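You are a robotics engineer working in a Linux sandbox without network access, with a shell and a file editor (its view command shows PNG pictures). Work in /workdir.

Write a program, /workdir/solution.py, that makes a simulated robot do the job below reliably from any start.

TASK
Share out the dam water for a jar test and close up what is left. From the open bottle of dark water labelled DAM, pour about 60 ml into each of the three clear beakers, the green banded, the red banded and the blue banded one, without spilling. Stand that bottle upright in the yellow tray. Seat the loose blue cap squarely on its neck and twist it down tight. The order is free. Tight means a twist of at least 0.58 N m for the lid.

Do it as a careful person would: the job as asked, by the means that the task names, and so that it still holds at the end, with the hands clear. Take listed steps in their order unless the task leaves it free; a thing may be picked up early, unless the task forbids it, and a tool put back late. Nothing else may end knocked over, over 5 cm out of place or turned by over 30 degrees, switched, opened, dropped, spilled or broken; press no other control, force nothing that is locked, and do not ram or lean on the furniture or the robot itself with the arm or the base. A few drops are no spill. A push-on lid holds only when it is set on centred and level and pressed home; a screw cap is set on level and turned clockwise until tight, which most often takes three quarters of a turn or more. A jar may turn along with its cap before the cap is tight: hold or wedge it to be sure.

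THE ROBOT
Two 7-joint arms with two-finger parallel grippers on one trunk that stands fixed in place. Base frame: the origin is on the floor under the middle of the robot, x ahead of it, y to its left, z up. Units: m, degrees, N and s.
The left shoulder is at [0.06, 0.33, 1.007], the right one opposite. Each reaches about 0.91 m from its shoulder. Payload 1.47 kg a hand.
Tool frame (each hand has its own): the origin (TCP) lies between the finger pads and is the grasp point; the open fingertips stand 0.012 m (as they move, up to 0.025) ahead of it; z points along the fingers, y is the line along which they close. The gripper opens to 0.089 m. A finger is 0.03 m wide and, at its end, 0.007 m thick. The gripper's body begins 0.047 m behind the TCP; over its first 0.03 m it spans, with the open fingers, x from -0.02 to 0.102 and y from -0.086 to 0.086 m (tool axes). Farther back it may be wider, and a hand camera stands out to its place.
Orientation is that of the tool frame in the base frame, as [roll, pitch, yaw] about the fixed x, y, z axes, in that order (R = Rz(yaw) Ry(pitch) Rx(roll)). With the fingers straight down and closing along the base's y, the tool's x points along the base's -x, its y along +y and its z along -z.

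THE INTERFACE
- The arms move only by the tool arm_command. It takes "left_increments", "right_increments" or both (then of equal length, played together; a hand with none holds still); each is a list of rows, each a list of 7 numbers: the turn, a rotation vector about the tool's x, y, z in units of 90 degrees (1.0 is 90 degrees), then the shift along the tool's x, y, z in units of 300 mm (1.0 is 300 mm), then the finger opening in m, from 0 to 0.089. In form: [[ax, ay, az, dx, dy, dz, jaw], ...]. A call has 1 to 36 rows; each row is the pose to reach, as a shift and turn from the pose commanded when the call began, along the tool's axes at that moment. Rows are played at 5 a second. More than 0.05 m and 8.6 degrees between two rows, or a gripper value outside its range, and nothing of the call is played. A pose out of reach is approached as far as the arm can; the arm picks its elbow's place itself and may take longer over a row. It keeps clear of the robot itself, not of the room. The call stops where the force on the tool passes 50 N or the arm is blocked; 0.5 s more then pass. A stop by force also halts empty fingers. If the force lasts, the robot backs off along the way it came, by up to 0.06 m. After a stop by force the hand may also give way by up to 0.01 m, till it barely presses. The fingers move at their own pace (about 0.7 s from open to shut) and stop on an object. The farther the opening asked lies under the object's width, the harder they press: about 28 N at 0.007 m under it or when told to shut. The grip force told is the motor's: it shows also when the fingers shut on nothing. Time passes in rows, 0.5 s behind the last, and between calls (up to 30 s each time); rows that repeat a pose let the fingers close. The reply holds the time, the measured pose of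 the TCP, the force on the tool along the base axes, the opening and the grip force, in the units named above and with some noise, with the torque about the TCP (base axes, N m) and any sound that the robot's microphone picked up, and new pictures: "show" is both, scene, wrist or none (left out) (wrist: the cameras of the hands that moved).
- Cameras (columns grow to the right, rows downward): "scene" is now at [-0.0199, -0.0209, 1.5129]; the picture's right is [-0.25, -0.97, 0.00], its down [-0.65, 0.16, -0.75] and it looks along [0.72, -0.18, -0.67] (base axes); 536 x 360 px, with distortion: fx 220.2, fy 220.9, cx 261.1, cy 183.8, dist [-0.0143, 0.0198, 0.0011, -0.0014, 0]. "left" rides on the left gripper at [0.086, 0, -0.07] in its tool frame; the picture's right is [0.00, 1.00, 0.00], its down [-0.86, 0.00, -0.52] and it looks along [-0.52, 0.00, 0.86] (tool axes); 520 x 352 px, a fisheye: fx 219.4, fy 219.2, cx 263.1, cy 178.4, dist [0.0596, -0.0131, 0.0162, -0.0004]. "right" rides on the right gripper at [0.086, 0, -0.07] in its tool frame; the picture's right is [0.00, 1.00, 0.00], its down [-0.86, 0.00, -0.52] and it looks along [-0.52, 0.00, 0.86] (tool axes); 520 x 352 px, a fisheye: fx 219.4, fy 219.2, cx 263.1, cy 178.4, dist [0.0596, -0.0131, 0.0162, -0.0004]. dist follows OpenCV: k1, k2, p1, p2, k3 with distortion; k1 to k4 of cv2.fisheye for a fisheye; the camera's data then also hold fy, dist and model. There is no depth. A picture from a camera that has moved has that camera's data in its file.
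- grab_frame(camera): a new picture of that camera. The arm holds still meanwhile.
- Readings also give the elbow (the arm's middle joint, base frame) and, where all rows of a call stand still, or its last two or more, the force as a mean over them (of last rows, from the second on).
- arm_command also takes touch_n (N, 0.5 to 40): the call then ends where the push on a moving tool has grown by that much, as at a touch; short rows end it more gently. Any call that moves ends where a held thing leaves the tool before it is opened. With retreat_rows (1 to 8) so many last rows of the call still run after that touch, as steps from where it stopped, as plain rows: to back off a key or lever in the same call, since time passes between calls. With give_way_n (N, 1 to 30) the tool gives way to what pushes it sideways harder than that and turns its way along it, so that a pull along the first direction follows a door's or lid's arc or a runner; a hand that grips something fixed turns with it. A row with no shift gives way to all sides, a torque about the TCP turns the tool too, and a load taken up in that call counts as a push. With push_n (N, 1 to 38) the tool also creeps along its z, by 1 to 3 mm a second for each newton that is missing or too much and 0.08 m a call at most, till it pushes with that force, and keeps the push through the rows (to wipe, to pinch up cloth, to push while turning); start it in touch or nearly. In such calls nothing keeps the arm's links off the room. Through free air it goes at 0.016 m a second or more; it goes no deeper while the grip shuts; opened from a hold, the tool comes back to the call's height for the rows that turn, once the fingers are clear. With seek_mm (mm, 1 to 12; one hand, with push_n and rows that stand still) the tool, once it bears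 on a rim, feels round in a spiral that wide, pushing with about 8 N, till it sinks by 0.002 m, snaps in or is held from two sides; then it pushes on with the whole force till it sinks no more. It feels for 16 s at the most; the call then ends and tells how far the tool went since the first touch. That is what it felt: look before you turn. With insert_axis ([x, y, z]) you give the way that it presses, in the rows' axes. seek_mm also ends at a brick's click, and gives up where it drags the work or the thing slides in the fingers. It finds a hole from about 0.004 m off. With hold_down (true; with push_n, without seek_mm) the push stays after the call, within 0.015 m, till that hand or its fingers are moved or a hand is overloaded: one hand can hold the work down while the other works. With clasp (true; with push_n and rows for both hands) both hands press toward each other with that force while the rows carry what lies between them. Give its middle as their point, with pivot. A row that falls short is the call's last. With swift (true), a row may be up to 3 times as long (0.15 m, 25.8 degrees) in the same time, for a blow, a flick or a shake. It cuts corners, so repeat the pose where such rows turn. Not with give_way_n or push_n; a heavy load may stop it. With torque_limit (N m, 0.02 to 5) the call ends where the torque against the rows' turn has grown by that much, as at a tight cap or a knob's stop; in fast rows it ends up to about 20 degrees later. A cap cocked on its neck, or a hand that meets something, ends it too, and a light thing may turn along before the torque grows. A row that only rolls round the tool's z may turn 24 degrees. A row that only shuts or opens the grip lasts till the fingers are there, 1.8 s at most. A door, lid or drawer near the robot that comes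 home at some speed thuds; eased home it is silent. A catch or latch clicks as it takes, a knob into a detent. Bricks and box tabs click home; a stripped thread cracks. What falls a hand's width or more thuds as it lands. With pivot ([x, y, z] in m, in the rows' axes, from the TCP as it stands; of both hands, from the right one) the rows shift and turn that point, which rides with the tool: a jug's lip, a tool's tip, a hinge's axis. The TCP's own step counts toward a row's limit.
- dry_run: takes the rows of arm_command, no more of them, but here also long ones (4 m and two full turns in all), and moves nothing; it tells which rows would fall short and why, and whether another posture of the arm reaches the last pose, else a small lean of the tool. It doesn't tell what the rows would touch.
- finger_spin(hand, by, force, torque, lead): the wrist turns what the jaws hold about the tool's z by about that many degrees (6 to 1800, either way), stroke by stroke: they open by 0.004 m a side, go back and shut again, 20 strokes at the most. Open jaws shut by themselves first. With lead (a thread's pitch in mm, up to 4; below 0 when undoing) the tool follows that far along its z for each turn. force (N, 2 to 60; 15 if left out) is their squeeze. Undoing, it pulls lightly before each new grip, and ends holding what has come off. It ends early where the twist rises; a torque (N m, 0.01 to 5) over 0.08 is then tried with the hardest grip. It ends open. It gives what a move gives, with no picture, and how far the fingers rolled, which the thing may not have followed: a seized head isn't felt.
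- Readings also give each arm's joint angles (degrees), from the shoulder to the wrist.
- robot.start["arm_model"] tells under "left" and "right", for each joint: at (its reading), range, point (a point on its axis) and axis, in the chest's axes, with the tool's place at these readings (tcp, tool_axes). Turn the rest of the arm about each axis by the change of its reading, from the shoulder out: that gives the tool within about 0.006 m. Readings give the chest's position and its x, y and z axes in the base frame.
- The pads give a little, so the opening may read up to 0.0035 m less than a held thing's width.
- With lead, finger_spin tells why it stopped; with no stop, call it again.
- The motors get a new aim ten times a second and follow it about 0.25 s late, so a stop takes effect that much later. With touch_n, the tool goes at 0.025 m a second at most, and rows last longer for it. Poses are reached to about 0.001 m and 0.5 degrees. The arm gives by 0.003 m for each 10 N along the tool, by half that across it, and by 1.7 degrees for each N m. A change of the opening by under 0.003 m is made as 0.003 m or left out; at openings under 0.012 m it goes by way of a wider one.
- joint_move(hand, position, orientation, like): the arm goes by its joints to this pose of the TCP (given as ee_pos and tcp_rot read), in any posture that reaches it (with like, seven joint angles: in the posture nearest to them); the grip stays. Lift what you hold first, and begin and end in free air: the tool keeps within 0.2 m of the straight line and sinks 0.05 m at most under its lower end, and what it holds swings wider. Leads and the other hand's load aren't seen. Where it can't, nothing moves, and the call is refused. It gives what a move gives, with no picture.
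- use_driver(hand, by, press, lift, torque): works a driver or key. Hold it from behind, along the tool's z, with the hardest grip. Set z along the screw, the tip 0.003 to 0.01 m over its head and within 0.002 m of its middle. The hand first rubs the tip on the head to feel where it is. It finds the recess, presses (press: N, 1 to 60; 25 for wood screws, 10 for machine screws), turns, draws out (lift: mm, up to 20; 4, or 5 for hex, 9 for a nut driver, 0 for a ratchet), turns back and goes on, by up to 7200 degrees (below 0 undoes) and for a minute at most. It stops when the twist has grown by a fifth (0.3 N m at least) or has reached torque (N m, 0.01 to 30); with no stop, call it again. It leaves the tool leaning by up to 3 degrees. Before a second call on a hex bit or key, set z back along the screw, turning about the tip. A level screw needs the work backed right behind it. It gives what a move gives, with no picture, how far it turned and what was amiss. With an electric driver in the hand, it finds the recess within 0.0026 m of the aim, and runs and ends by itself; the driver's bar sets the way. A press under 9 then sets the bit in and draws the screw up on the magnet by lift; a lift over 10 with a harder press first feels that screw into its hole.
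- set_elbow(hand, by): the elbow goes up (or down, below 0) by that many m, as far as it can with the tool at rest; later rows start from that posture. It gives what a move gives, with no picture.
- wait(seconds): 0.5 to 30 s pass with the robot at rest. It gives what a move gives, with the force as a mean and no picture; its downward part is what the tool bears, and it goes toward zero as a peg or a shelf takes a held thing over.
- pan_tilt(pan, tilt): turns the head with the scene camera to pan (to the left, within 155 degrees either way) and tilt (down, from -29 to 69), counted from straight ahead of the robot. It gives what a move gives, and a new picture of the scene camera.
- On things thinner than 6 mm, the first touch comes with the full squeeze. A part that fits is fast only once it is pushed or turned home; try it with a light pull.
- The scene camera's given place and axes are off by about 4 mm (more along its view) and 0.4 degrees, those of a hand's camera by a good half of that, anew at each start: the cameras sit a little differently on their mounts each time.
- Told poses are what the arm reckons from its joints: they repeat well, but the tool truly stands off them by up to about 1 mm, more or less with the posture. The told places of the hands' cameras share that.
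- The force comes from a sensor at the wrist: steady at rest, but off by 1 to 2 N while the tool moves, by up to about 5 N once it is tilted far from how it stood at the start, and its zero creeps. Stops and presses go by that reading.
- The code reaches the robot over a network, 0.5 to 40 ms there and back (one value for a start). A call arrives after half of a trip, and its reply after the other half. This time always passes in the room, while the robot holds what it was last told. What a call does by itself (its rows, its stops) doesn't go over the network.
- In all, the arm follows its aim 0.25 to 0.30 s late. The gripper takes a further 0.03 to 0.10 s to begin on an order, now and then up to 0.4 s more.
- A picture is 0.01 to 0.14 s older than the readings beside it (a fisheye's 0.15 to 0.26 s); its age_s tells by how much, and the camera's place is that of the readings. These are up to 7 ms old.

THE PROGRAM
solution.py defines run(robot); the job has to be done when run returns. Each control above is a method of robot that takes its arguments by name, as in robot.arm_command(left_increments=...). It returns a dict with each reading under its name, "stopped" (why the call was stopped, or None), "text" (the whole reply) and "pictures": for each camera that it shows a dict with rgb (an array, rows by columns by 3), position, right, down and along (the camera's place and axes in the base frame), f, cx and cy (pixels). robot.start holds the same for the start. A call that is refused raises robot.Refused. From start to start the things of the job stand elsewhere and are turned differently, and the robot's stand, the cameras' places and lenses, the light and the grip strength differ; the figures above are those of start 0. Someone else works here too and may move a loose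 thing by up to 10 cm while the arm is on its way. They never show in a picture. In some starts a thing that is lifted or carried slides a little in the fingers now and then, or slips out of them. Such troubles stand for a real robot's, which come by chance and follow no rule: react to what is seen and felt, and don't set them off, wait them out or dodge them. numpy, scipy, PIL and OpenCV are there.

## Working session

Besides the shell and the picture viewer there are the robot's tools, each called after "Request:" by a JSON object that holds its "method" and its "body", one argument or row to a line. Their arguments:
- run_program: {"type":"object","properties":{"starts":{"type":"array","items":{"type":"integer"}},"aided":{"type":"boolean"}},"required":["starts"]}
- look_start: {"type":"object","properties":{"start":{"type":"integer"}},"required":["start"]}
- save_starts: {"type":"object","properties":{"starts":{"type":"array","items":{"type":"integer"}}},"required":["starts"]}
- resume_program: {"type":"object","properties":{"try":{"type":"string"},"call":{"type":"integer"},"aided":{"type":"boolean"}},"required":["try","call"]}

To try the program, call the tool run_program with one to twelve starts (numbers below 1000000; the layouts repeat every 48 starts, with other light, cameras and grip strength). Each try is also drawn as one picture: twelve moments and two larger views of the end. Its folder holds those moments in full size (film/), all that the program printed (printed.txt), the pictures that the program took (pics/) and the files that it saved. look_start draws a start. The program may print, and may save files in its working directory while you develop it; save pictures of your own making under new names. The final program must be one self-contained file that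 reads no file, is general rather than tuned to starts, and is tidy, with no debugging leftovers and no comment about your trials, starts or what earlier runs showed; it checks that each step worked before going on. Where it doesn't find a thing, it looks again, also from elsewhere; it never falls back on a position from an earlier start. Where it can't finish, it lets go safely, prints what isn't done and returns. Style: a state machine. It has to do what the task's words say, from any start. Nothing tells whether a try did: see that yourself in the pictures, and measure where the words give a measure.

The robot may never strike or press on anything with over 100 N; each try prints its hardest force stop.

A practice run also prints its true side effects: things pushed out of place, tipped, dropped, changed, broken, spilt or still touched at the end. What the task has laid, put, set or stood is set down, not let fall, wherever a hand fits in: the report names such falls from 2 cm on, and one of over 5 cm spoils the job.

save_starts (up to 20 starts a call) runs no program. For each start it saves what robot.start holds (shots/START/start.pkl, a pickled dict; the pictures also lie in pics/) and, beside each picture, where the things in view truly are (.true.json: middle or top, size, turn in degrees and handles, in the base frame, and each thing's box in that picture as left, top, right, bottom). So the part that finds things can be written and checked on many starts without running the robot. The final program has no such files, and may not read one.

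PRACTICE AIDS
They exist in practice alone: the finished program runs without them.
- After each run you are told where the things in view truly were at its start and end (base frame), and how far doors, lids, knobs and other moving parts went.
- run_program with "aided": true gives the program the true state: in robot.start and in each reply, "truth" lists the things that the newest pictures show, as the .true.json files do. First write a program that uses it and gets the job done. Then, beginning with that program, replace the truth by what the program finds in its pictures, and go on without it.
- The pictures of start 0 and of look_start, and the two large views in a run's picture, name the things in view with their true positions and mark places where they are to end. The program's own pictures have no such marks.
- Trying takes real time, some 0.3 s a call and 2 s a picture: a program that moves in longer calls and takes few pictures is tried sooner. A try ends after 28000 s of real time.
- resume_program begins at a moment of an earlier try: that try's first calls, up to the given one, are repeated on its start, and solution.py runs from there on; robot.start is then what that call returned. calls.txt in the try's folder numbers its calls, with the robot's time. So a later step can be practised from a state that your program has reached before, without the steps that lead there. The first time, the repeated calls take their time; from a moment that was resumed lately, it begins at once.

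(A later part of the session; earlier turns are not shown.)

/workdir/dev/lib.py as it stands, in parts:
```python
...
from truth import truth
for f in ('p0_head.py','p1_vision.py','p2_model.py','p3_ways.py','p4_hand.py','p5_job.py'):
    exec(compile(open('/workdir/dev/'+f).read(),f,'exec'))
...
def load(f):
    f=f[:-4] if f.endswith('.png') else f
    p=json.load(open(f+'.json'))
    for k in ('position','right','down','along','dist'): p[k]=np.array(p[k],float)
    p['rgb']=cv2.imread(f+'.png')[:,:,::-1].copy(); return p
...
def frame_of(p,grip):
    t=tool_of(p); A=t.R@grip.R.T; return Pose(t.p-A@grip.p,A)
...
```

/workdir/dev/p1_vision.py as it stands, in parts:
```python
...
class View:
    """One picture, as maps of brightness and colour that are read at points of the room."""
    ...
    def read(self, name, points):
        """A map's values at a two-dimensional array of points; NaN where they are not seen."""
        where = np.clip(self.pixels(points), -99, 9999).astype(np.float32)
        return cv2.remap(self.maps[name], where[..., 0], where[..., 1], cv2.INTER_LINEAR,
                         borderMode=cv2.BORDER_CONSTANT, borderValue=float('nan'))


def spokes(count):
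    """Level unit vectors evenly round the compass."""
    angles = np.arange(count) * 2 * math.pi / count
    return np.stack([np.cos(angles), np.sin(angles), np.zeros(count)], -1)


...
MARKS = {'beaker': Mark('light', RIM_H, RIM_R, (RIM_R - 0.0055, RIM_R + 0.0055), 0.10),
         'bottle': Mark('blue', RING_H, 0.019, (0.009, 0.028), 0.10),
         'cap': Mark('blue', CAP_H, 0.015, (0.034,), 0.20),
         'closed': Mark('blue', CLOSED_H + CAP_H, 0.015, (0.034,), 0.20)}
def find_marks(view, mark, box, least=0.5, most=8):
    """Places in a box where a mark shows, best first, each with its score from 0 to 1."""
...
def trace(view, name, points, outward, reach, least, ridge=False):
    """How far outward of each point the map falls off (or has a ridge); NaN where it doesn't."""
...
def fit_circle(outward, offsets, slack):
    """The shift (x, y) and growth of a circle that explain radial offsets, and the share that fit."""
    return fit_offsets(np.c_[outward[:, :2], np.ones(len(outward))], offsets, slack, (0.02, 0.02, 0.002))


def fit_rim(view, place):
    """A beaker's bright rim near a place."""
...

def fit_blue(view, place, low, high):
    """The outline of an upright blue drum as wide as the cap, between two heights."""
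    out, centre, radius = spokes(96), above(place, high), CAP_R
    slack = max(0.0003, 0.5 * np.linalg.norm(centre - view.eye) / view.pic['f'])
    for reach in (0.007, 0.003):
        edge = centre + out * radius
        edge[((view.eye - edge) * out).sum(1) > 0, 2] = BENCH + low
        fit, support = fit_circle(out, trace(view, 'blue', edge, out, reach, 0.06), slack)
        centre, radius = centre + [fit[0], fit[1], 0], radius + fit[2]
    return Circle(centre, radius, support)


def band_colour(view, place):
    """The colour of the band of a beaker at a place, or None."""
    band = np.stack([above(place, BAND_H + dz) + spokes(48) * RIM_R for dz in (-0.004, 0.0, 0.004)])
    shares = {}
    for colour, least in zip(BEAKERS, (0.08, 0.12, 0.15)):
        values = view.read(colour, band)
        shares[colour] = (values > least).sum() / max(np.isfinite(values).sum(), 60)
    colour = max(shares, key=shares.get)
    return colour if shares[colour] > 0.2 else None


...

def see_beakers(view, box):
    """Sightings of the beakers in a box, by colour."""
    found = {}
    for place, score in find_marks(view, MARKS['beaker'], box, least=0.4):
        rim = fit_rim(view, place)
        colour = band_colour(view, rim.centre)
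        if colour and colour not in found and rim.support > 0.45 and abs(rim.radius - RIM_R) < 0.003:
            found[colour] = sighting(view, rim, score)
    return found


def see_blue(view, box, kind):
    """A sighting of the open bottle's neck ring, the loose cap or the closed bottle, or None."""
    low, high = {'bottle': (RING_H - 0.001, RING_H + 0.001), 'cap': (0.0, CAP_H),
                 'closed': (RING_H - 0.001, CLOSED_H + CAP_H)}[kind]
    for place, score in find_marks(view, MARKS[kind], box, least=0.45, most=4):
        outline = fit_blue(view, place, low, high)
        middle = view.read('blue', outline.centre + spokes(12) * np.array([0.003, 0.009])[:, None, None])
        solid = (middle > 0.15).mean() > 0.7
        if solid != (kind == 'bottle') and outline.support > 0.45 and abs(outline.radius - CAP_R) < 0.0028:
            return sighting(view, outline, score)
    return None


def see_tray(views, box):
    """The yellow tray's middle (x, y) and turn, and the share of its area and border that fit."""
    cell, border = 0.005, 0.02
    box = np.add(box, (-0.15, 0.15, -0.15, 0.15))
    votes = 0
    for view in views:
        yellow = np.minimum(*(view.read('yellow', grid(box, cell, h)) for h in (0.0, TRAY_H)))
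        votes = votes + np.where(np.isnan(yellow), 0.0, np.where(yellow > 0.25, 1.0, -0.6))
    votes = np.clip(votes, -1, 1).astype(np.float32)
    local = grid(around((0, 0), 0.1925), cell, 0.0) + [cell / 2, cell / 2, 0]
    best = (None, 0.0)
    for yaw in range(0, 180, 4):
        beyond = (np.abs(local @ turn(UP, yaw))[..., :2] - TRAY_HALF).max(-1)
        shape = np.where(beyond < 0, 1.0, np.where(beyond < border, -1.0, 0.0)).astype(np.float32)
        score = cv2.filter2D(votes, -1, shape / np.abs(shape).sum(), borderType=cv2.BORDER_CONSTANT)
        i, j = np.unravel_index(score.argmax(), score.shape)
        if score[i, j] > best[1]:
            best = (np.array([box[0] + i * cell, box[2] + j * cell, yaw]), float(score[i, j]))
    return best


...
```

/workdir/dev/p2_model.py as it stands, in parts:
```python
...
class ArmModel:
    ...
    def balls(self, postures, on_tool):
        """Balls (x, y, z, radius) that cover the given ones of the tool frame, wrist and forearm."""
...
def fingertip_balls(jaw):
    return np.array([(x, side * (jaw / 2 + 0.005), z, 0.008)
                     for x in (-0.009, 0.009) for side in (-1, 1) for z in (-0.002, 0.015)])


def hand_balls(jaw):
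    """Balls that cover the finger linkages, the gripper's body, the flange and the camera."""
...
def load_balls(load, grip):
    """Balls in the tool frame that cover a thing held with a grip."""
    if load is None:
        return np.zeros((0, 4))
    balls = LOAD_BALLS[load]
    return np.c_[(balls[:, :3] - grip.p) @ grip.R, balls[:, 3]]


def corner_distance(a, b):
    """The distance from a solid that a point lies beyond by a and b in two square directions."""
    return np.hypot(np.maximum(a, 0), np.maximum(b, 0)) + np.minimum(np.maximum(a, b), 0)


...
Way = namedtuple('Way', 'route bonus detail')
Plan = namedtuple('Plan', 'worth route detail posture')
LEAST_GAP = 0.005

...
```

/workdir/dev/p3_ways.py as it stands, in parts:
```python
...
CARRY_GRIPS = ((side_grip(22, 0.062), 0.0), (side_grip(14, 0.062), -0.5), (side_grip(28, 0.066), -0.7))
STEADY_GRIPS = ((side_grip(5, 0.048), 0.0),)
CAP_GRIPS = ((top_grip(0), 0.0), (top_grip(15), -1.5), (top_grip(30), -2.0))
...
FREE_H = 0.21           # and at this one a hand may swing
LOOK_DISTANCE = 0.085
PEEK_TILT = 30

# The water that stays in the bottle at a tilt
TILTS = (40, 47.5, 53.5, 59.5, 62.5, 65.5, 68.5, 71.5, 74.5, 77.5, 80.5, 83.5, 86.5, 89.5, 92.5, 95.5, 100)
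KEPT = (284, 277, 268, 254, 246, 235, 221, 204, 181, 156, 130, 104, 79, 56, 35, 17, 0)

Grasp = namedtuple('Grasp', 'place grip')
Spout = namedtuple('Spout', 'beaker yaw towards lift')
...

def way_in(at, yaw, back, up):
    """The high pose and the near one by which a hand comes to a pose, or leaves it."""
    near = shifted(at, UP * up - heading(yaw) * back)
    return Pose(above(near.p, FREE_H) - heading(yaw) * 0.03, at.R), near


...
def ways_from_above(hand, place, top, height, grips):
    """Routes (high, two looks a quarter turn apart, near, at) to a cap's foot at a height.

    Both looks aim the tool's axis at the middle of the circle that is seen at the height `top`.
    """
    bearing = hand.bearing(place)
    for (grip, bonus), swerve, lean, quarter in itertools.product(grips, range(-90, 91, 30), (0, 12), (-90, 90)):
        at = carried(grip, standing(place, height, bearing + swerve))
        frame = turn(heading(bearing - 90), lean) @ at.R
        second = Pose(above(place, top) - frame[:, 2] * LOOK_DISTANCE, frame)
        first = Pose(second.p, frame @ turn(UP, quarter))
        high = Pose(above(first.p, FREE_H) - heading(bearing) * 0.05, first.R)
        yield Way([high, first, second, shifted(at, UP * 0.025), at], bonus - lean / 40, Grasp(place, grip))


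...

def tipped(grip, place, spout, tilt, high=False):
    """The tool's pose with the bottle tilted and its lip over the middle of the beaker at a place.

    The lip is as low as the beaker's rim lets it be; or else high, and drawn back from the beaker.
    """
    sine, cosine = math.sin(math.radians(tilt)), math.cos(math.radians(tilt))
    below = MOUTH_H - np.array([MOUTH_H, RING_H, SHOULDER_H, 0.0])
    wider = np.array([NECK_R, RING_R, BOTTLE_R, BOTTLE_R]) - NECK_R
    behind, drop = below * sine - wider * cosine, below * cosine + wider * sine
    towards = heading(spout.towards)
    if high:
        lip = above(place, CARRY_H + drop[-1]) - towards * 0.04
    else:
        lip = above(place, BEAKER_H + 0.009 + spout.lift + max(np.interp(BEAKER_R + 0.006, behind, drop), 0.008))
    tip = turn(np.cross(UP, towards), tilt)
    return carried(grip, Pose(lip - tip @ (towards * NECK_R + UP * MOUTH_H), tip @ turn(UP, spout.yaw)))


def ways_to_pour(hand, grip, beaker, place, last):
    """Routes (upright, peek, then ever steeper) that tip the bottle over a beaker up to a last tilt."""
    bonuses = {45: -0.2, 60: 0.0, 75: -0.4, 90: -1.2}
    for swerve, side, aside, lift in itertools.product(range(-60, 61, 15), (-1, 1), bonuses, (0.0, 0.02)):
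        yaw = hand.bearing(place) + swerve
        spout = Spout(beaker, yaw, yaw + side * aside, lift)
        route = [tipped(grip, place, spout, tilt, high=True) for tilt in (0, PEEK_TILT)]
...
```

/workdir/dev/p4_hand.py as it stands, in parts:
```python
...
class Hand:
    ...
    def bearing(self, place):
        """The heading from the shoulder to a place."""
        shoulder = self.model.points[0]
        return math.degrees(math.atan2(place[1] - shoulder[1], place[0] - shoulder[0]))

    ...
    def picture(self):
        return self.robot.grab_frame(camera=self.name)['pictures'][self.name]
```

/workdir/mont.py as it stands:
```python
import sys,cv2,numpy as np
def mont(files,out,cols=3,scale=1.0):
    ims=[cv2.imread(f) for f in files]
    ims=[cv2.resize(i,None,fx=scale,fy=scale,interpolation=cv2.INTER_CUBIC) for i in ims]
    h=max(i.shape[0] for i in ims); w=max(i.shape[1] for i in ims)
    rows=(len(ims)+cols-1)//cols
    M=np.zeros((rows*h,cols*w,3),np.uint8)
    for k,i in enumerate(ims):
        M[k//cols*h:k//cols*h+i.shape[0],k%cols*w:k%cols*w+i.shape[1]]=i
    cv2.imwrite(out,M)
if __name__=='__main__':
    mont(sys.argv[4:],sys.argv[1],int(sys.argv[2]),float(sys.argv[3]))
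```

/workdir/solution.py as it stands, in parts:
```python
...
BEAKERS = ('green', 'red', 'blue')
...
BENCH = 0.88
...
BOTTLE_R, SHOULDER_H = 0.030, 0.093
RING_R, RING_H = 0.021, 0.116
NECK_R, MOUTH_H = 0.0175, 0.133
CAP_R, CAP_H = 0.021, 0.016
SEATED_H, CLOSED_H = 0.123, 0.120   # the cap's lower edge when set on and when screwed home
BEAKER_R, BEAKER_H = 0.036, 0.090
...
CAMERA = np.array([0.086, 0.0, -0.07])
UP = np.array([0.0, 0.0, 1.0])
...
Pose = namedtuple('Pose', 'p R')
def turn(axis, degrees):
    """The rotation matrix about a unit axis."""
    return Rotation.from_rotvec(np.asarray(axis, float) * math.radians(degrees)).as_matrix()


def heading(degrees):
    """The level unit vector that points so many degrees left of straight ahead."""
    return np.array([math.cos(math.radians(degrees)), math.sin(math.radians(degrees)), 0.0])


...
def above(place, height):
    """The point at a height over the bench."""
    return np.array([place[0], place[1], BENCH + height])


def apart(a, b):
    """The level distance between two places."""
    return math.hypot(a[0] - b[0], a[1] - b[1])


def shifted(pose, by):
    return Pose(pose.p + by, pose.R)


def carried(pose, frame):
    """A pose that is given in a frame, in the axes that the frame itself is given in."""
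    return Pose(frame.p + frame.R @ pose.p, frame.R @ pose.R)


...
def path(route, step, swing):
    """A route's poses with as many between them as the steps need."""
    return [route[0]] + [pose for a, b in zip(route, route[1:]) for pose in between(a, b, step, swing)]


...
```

View /tmp/m.png

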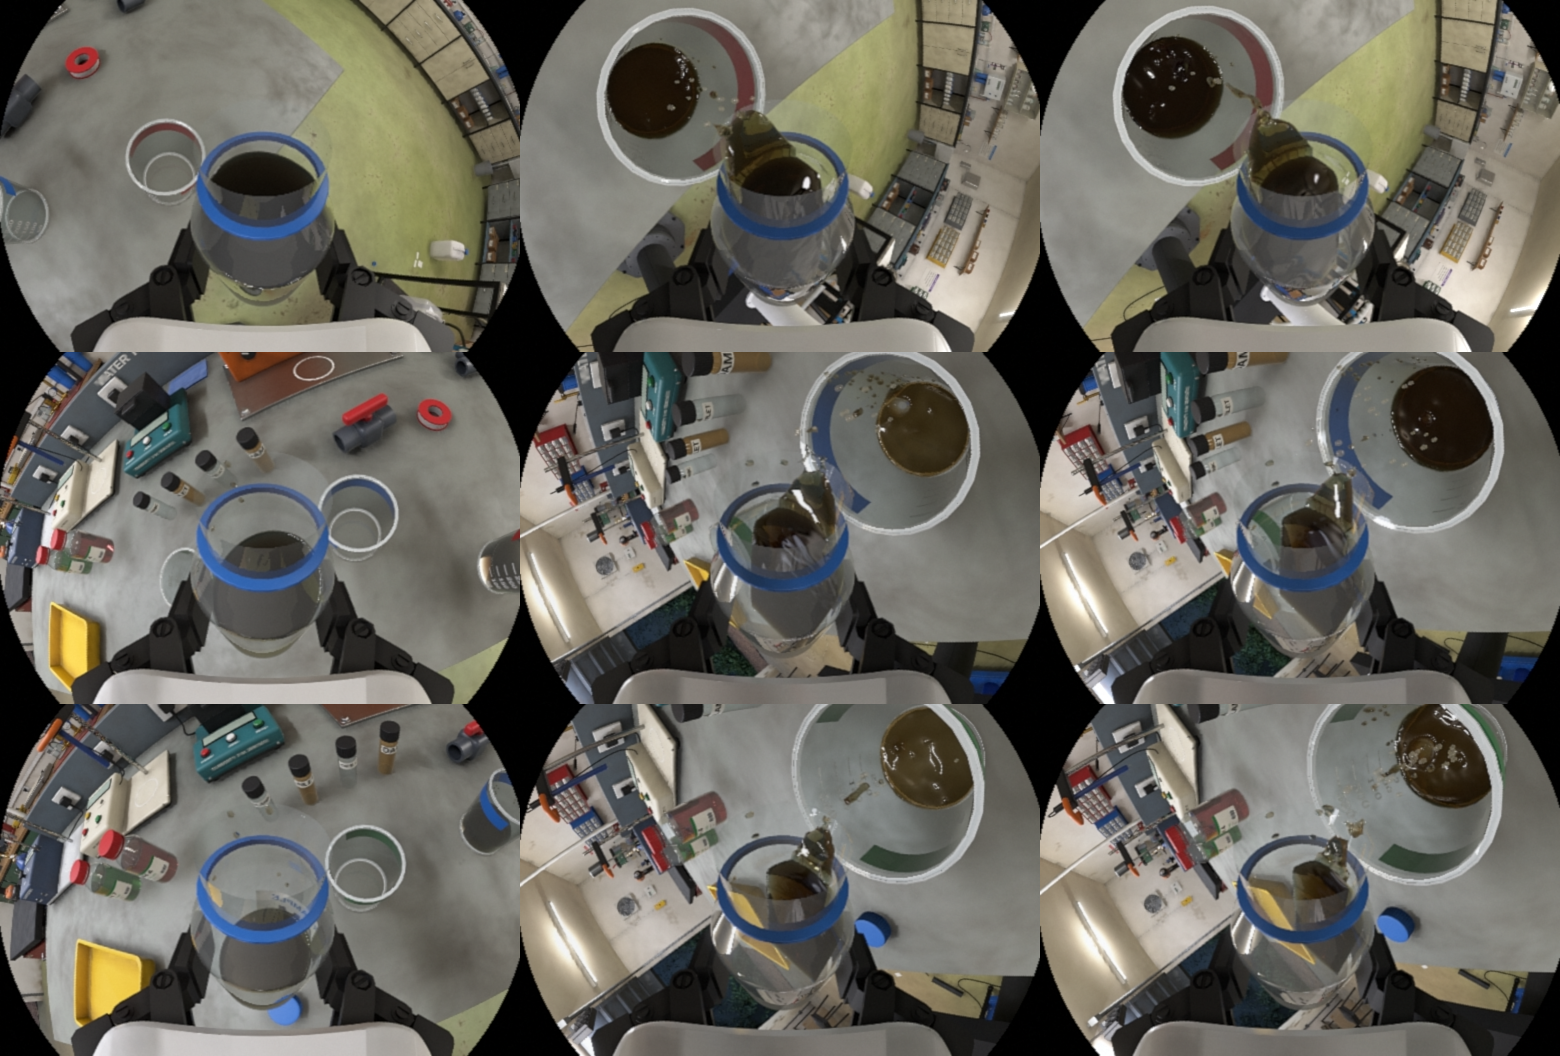

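```bash
cd /workdir/dev && cp -r . /tmp/dev_bak1 2>/dev/null; python3 - <<'PY'
import re
def sub(f,a,b):
    s=open(f).read(); assert s.count(a)==1,(f,a,s.count(a)); open(f,'w').write(s.replace(a,b))
# model
sub('p2_model.py',"for x in (-0.009, 0.009) for side in (-1, 1) for z in (-0.002, 0.015)])","for x in (-0.010, 0.010) for side in (-1, 1) for z in (-0.002, 0.018)])")
sub('p2_model.py',"LEAST_GAP = 0.005","LEAST_GAP = 0.008")
# ways
s=open('p3_ways.py').read()
i=s.index('def tipped(')
s=s[:i]+'''def tipped(grip, place, spout, tilt, high=False):
    """The tool's pose with the bottle tilted and its lip over the middle of the beaker at a place.

    The lip is as low as lets hand and bottle clear the rim; or else high, and drawn back from the beaker.
    """
    towards = heading(spout.towards)
    tip = turn(np.cross(UP, towards), tilt)
    from_lip = carried(grip, Pose(-tip @ (towards * NECK_R + UP * MOUTH_H), tip @ turn(UP, spout.yaw)))
    centres, reach = from_lip.p + POURING_BALLS[:, :3] @ from_lip.R.T, POURING_BALLS[:, 3] + 0.012
    beside = 0.0 if high else np.maximum(np.hypot(centres[:, 0], centres[:, 1]) - BEAKER_R - 0.4 * reach, 0)
    height = BEAKER_H + spout.lift + (reach - centres[:, 2] - beside).max()
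    return shifted(from_lip, above(place, height) - towards * (0.04 if high else 0.0))


def ways_to_pour(hand, grip, beaker, place, last):
    """Routes (upright, peek, then ever steeper) that tip the bottle over a beaker up to a last tilt."""
    bonuses = {45: -0.6, 60: 0.0, 75: -0.2, 90: -1.0}
    for swerve, side, aside, lift in itertools.product(range(-60, 61, 15), (-1, 1), bonuses, (0.0, 0.02)):
        yaw = hand.bearing(place) + swerve
        spout = Spout(beaker, yaw, yaw + side * aside, lift)
        route = [tipped(grip, place, spout, tilt, high=True) for tilt in (0, PEEK_TILT)]
        route += [tipped(grip, place, spout, tilt) for tilt in np.linspace(TILTS[0], last, 7)]
        yield Way(route, bonuses[aside] - 40 * lift, spout)
'''
s=s.replace('''    centres, reach = from_lip.p + POURING_BALLS[:, :3] @ from_lip.R.T, POURING_BALLS[:, 3] + 0.012
''','''    balls = np.r_[POURING_HAND, load_balls('bottle', grip)]
    centres, reach = from_lip.p + balls[:, :3] @ from_lip.R.T, balls[:, 3] + 0.012
''')
s=s.replace('''LOOK_DISTANCE = 0.085
PEEK_TILT = 30
''','''LOOK_POINT = np.array([0.025, 0.0, 0.085])   # in the tool frame: in full view, also past a held cap
POURING_HAND = np.r_[fingertip_balls(2 * BOTTLE_R), hand_balls(2 * BOTTLE_R)]
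PEEK_TILT, GAUGE_TILT = 30, 62
''')
s=s.replace('''TILTS = (40, 47.5, 53.5, 59.5, 62.5, 65.5, 68.5, 71.5, 74.5, 77.5, 80.5, 83.5, 86.5, 89.5, 92.5, 95.5, 100)
KEPT = (284, 277, 268, 254, 246, 235, 221, 204, 181, 156, 130, 104, 79, 56, 35, 17, 0)
''','''TILTS = (40, 46, 52, 58, 61, 64, 67, 70, 73, 76, 79, 82, 85, 88, 91, 94, 99)
KEPT = (284, 277, 268, 254, 246, 235, 221, 204, 181, 156, 130, 104, 79, 56, 35, 17, 0)
DWELL, LAG = 2.5, 9.0   # held for DWELL seconds, an excess x pours x * x / (x + LAG)
''')
s=s.replace('''def way_in(at''','''def excess_for(poured):
    """How much more than the bottle keeps must be in it for so much to run out in one burst."""
    return (poured + math.sqrt(poured * poured + 4 * poured * LAG)) / 2


def way_in(at''')
s=s.replace('''    Both looks aim the tool's axis at the middle of the circle that is seen at the height `top`.
''','''    In both looks the circle at the height `top` lies at the same point of the tool frame.
''')
s=s.replace('''        second = Pose(above(place, top) - frame[:, 2] * LOOK_DISTANCE, frame)
        first = Pose(second.p, frame @ turn(UP, quarter))
''','''        first, second = (Pose(above(place, top) - axes @ LOOK_POINT, axes) for axes in (frame @ turn(UP, quarter), frame))
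''')
open('p3_ways.py','w').write(s)
PY
python3 - <<'PY'
import os; os.chdir('/workdir/dev')
import sys; sys.path.insert(0,'.')
from lib import *
g=CARRY_GRIPS[0][0]
for b in (45,60,75,90):
    sp=Spout('x',0,b,0)
    out=[]
    for t in (0,30,40,50,62,70,80,90,99):
        P=tipped(g,(0,0),sp,t,high=t<35); A=P.R@g.R.T; f=P.p-A@g.p
        lip=f+turn(np.cross(UP,heading(b)),t)@(heading(b)*NECK_R+UP*MOUTH_H)
        out.append(round(lip[2]-BENCH-BEAKER_H,3))
    P=tipped(g,(0,0),sp,62); print(b,out,'eye',P.p+P.R@CAMERA-[0,0,BENCH], 'foot0',tipped(g,(0,0),sp,0,True).p[2]-BENCH-.062)
PY
```

```text
45 [np.float64(0.146), np.float64(0.132), np.float64(0.091), np.float64(0.079), np.float64(0.061), np.float64(0.047), np.float64(0.033), np.float64(0.025), np.float64(0.017)] eye [-0.0102  0.0255  0.2048] foot0 0.10300000000000015
60 [np.float64(0.146), np.float64(0.132), np.float64(0.098), np.float64(0.081), np.float64(0.065), np.float64(0.051), np.float64(0.033), np.float64(0.025), np.float64(0.017)] eye [-0.0196  0.0278  0.2024] foot0 0.10300000000000015
75 [np.float64(0.146), np.float64(0.132), np.float64(0.099), np.float64(0.08), np.float64(0.063), np.float64(0.049), np.float64(0.034), np.float64(0.026), np.float64(0.017)] eye [-0.0286  0.0266  0.1933] foot0 0.10300000000000015
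90 [np.float64(0.146), np.float64(0.132), np.float64(0.098), np.float64(0.091), np.float64(0.081), np.float64(0.07), np.float64(0.056), np.float64(0.043), np.float64(0.03)] eye [-0.0357  0.0227  0.2025] foot0 0.10300000000000015
```

```bash
cd /workdir/dev && sed -i 's/else np.maximum(np.hypot(centres\[:, 0\], centres\[:, 1\]) - BEAKER_R - 0.4 \* reach, 0)/else 4 * np.maximum(np.hypot(centres[:, 0], centres[:, 1]) - BEAKER_R - 0.8 * reach, 0)/' p3_ways.py && cat > /tmp/t1.py <<'PY'
import os; os.chdir('/workdir/dev')
import sys; sys.path.insert(0,'.')
from lib import *
for g,_ in CARRY_GRIPS:
  for b in (45,60,75,90):
    sp=Spout('x',0,b,0)
    out=[]
    for t in (0,30,40,50,62,66,70,75,80,90,99):
        P=tipped(g,(0,0),sp,t,high=t<35); A=P.R@g.R.T; f=P.p-A@g.p
        lip=f+turn(np.cross(UP,heading(b)),t)@(heading(b)*NECK_R+UP*MOUTH_H)
        out.append(int(1000*(lip[2]-BENCH-BEAKER_H)))
    B=np.r_[POURING_HAND,load_balls('bottle',g)]; P=tipped(g,(0,0),sp,70); C=P.p+B[:,:3]@P.R.T
    gap=corner_distance(np.hypot(C[:,0],C[:,1])-BEAKER_R,C[:,2]-BENCH-BEAKER_H)-B[:,3]
    P=tipped(g,(0,0),sp,62); print(b,out,'eye',P.p+P.R@CAMERA-[0,0,BENCH], gap.argmin(), round(gap.min(),4))
PY
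python3 /tmp/t1.py
```

```text
45 [146, 132, 95, 79, 66, 49, 44, 39, 34, 25, 17] eye [-0.0102  0.0255  0.2106] 5 0.0151
60 [146, 131, 98, 80, 71, 60, 44, 39, 34, 25, 17] eye [-0.0196  0.0278  0.2088] 5 0.0131
75 [146, 131, 98, 80, 70, 59, 52, 39, 34, 25, 17] eye [-0.0286  0.0266  0.2005] 4 0.0158
90 [146, 132, 97, 92, 85, 82, 80, 66, 50, 25, 17] eye [-0.0357  0.0227  0.2072] 9 0.0191
45 [146, 132, 95, 77, 67, 57, 44, 39, 34, 25, 17] eye [-0.0243  0.0258  0.2183] 5 0.013
60 [146, 131, 97, 83, 69, 66, 52, 39, 34, 25, 17] eye [-0.0346  0.0269  0.211 ] 5 0.013
75 [146, 131, 97, 86, 69, 65, 51, 39, 34, 25, 17] eye [-0.0437  0.0238  0.1998] 5 0.0133
90 [146, 132, 97, 94, 87, 80, 66, 48, 34, 25, 17] eye [-0.0501  0.0177  0.2071] 9 0.0129
45 [146, 132, 92, 77, 68, 56, 44, 39, 34, 25, 17] eye [0.0023 0.0268 0.209 ] 5 0.0135
60 [146, 131, 95, 79, 70, 66, 50, 39, 34, 25, 17] eye [-0.0068  0.0305  0.2062] 5 0.0125
75 [146, 131, 96, 85, 69, 62, 54, 50, 36, 25, 17] eye [-0.0161  0.031   0.2004] 5 0.0156
90 [146, 132, 95, 86, 84, 83, 78, 74, 71, 47, 23] eye [-0.0244  0.0287  0.2099] 9 0.0162
```

```bash
cd /workdir && python3 mont.py /tmp/m.png 3 1 runs/011_start3/pics/{014_right,107_left,109_left,121_right,123_right,128_left,132_left,135_left,142_left}.png 2>&1 | tail -1
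```

```text
(no output)
```

View /tmp/m.png

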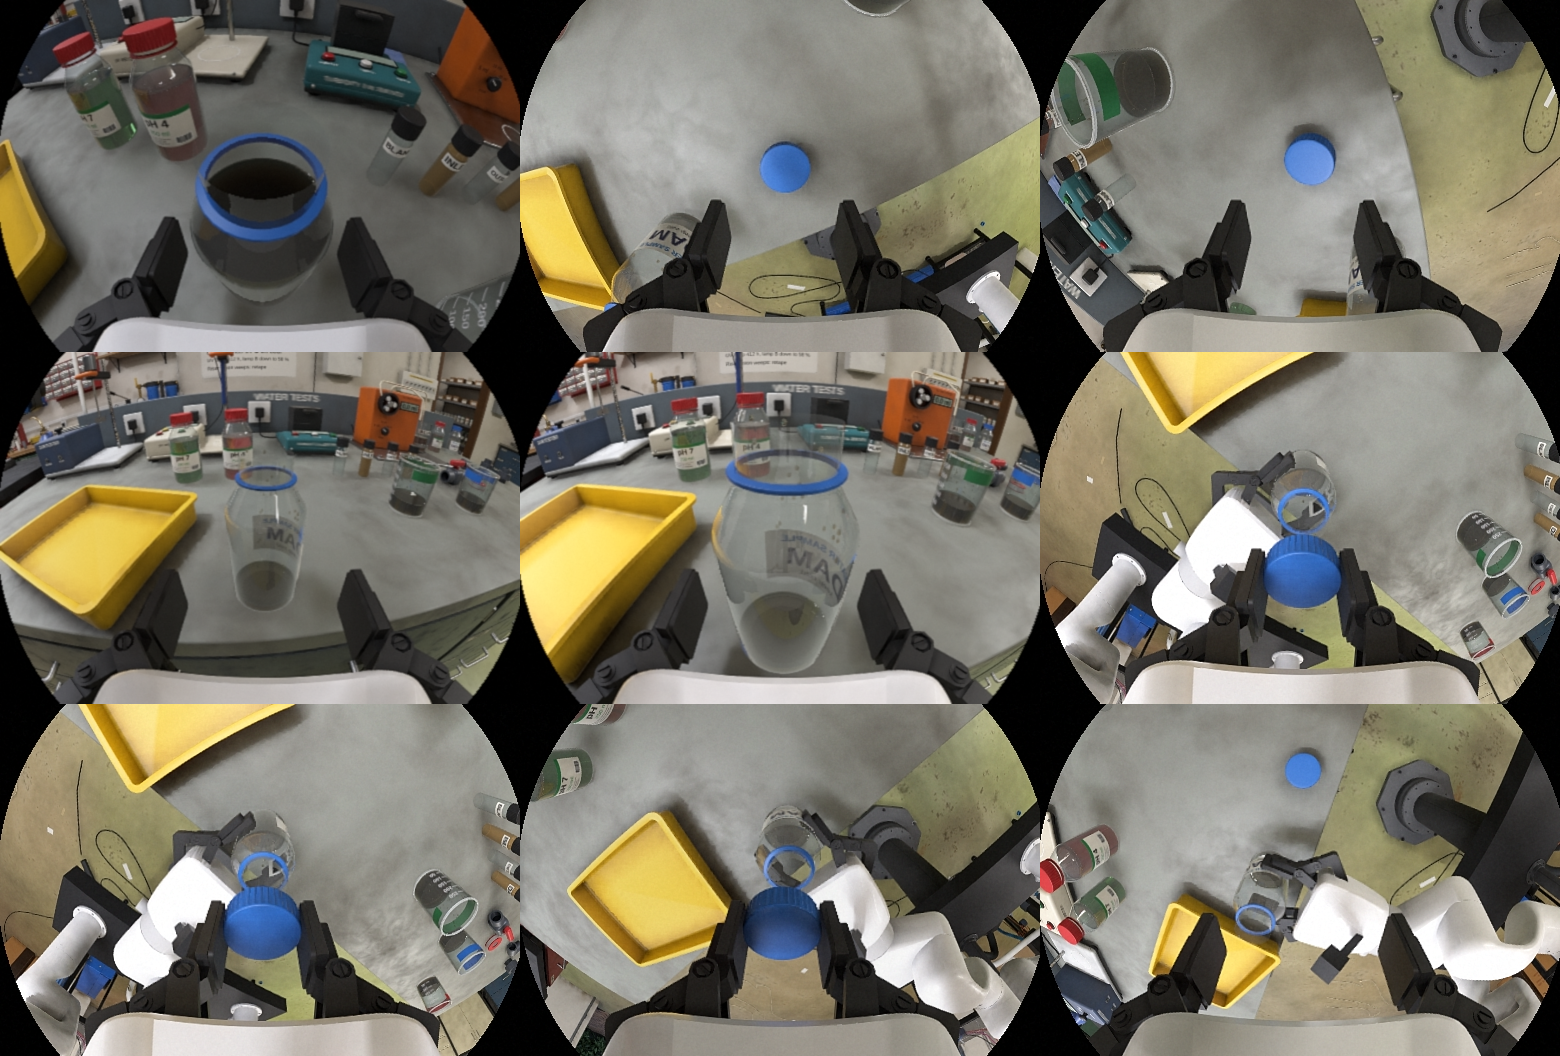

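```bash
cd /workdir/dev && python3 - <<'PY'
def sub(f,a,b):
    s=open(f).read(); assert s.count(a)==1,(f,a,s.count(a)); open(f,'w').write(s.replace(a,b))
f='p1_vision.py'
sub(f,'''def fit_blue(view, place, low, high):
    """The outline of an upright blue drum as wide as the cap, between two heights."""
    out, centre, radius = spokes(96), above(place, high), CAP_R
    slack = max(0.0003, 0.5 * np.linalg.norm(centre - view.eye) / view.pic['f'])
    for reach in (0.007, 0.003):
        edge = centre + out * radius
        edge[((view.eye - edge) * out).sum(1) > 0, 2] = BENCH + low
        fit, support = fit_circle(out, trace(view, 'blue', edge, out, reach, 0.06), slack)
''','''# The blue parts are drums as wide as the cap: how high their tops are, and how tall they are
BLUE_DRUMS = {'bottle': (RING_H + 0.001, 0.002), 'cap': (CAP_H, CAP_H), 'closed': (CLOSED_H + CAP_H, CAP_H + 0.005)}


def drum_outline(view, top, radius, tall, out):
    """Points of a drum's outline: on its lower edge towards the camera, else on its upper one."""
    edge = top + out * radius
    return edge - np.outer(((view.eye - edge) * out).sum(1) > 0, UP * tall)


def fit_blue(view, top, tall, reaches=(0.007, 0.003)):
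    """The outline of an upright blue drum with its top near a point."""
    out, centre, radius = spokes(96), top, CAP_R
    slack = max(0.0003, 0.5 * np.linalg.norm(centre - view.eye) / view.pic['f'])
    for reach in reaches:
        edge = drum_outline(view, centre, radius, tall, out)
        fit, support = fit_circle(out, trace(view, 'blue', edge, out, reach, 0.06), slack)
''')
sub(f,'''    for colour, least in zip(BEAKERS, (0.08, 0.12, 0.15)):
        values = view.read(colour, band)
        shares[colour] = (values > least).sum() / max(np.isfinite(values).sum(), 60)
    colour = max(shares, key=shares.get)
    return colour if shares[colour] > 0.2 else None
''','''    for colour, least in zip(BEAKERS, (0.05, 0.08, 0.10)):
        values = view.read(colour, band)
        shares[colour] = (values > least).sum() / max(np.isfinite(values).sum(), 60)
    second, first = sorted(shares, key=shares.get)[1:]
    return first if shares[first] > max(0.12, 1.5 * shares[second]) else None
''')
sub(f,'''def see_beakers(view, box):
    """Sightings of the beakers in a box, by colour."""
    found = {}
    for place, score in find_marks(view, MARKS['beaker'], box, least=0.4):
        rim = fit_rim(view, place)
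        colour = band_colour(view, rim.centre)
''','''def see_beakers(view, box, known):
    """Sightings of the beakers in a box, by colour: that of the one known to be there, or of the band."""
    found = {}
    for place, score in find_marks(view, MARKS['beaker'], box, least=0.4):
        rim = fit_rim(view, place)
        there = [colour for colour in BEAKERS if colour in known and apart(known[colour], rim.centre) < 0.02]
        colour = there[0] if there else band_colour(view, rim.centre)
''')
sub(f,'''    low, high = {'bottle': (RING_H - 0.001, RING_H + 0.001), 'cap': (0.0, CAP_H),
                 'closed': (RING_H - 0.001, CLOSED_H + CAP_H)}[kind]
    for place, score in find_marks(view, MARKS[kind], box, least=0.45, most=4):
        outline = fit_blue(view, place, low, high)
''','''    height, tall = BLUE_DRUMS[kind]
    for place, score in find_marks(view, MARKS[kind], box, least=0.45, most=4):
        outline = fit_blue(view, above(place, height), tall)
''')
sub(f,'''def see_tray(views, box):''','''def see_held(picture, frame, kind):
    """How far a thing between the fingers lies from a frame, in that frame's axes; None if unseen."""
    view = View({**picture, 'position': (picture['position'] - frame.p) @ frame.R,
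                 **{axis: picture[axis] @ frame.R for axis in ('right', 'down', 'along')}})
    height, tall = BLUE_DRUMS[kind]
    out = spokes(32)
    edge = drum_outline(view, UP * height, CAP_R, tall, out)
    shifts = np.mgrid[-15:16:1.5, -6:7:1.5, -24:13:2].reshape(3, -1).T / 1000
    rise = (view.read('blue', shifts[:, None] + edge - out * 0.0015)
            - view.read('blue', shifts[:, None] + edge + out * 0.0015))
    top = UP * height + shifts[np.nan_to_num(np.clip(rise, -0.1, 0.25)).sum(1).argmax()]
    for _ in range(2):
        outline = fit_blue(view, top, tall, (0.002,))
        top = view.eye + (outline.centre - view.eye) * CAP_R / outline.radius
    return top - UP * height if outline.support > 0.4 else None


def see_tray(views, box):''')
PY
cat > /tmp/t2.py <<'PY'
import os; os.chdir('/workdir/dev')
import sys; sys.path.insert(0,'.')
from lib import *
for run,names,grip,kind in (('011_start3','014_right 026_right 032_right 036_right 043_right 050_right 057_right 067_right 074_right 078_right 088_right',CARRY_GRIPS[0][0],'bottle'),('011_start3','128_left 132_left 135_left 161_left 163_left',CAP_GRIPS[0][0],'cap'),('011_start3','123_right',STEADY_GRIPS[0][0],'bottle')):
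    for n in names.split():
        p=load(f'/workdir/runs/{run}/pics/{n}'); t=time.time()
        r=see_held(p,frame_of(p,grip),kind); print(n,None if r is None else (r*1000).round(2),round(time.time()-t,2))
PY
python3 /tmp/t2.py; cat t_survey.py | head -50
```

```text
014_right [ 6.21  0.81 -3.88] 0.08
026_right [ 6.61  0.34 -3.69] 0.07
032_right [ 6.91  0.31 -4.  ] 0.07
036_right [ 6.98  0.32 -4.06] 0.07
043_right [ 6.69  0.37 -3.57] 0.07
050_right [ 6.98  0.21 -4.03] 0.07
057_right [ 7.01  0.22 -4.04] 0.07
067_right [ 6.84  0.37 -3.69] 0.07
074_right [ 7.12  0.25 -4.14] 0.08
078_right [ 7.2   0.26 -4.26] 0.08
088_right [ 7.23  0.27 -4.25] 0.08
128_left [ 2.38  0.8  -4.3 ] 0.07
132_left [ 2.72  0.79 -4.06] 0.07
135_left [ 2.27  0.74 -4.31] 0.07
161_left None 0.07
163_left None 0.08
123_right [ 8.35 -1.4  -1.82] 0.07
import json,glob,sys,time
from truth import truth
for f in ('p0_head.py','p1_vision.py'): exec(open('/workdir/dev/'+f).read())
def load(f):
    f=f[:-4] if f.endswith('.png') else f
    p=json.load(open(f+'.json'))
    for k in ('position','right','down','along','dist'): p[k]=np.array(p[k],float)
    p['rgb']=cv2.imread(f+'.png')[:,:,::-1].copy(); return p
if __name__=='__main__':
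  for s in range(1,13):
    d=f'/workdir/runs/009_start{s}/pics/'; T=truth(s); t0=time.time()
    V=[View(load(sorted(glob.glob(d+f'*_{c}.png'))[-1])) for c in ('left','right')]
    e=see_bench_edge(V); box=(e,e+0.33,-0.8,0.8); o=f'{s:2d} e={e:.3f}'
    for v in V:
        F=see_beakers(v,box)
        for k in ('bottle','cap','closed'):
            x=see_blue(v,box,k)
            if x: F[k]=x
        o+=' |'+''.join(' %s %.0f(%.1f)'%(k[:2],1000*apart(F[k].place,T.get(k,(0,0))),F[k].worth) for k in F)
    tr,sc=see_tray(V,box); print(o,'| tray %.0f %.0f %.2f'%(1000*apart(tr,T['tray']),(tr[2]-T['tray'][2]+90)%180-90,sc),'%.1fs'%(time.time()-t0))
```

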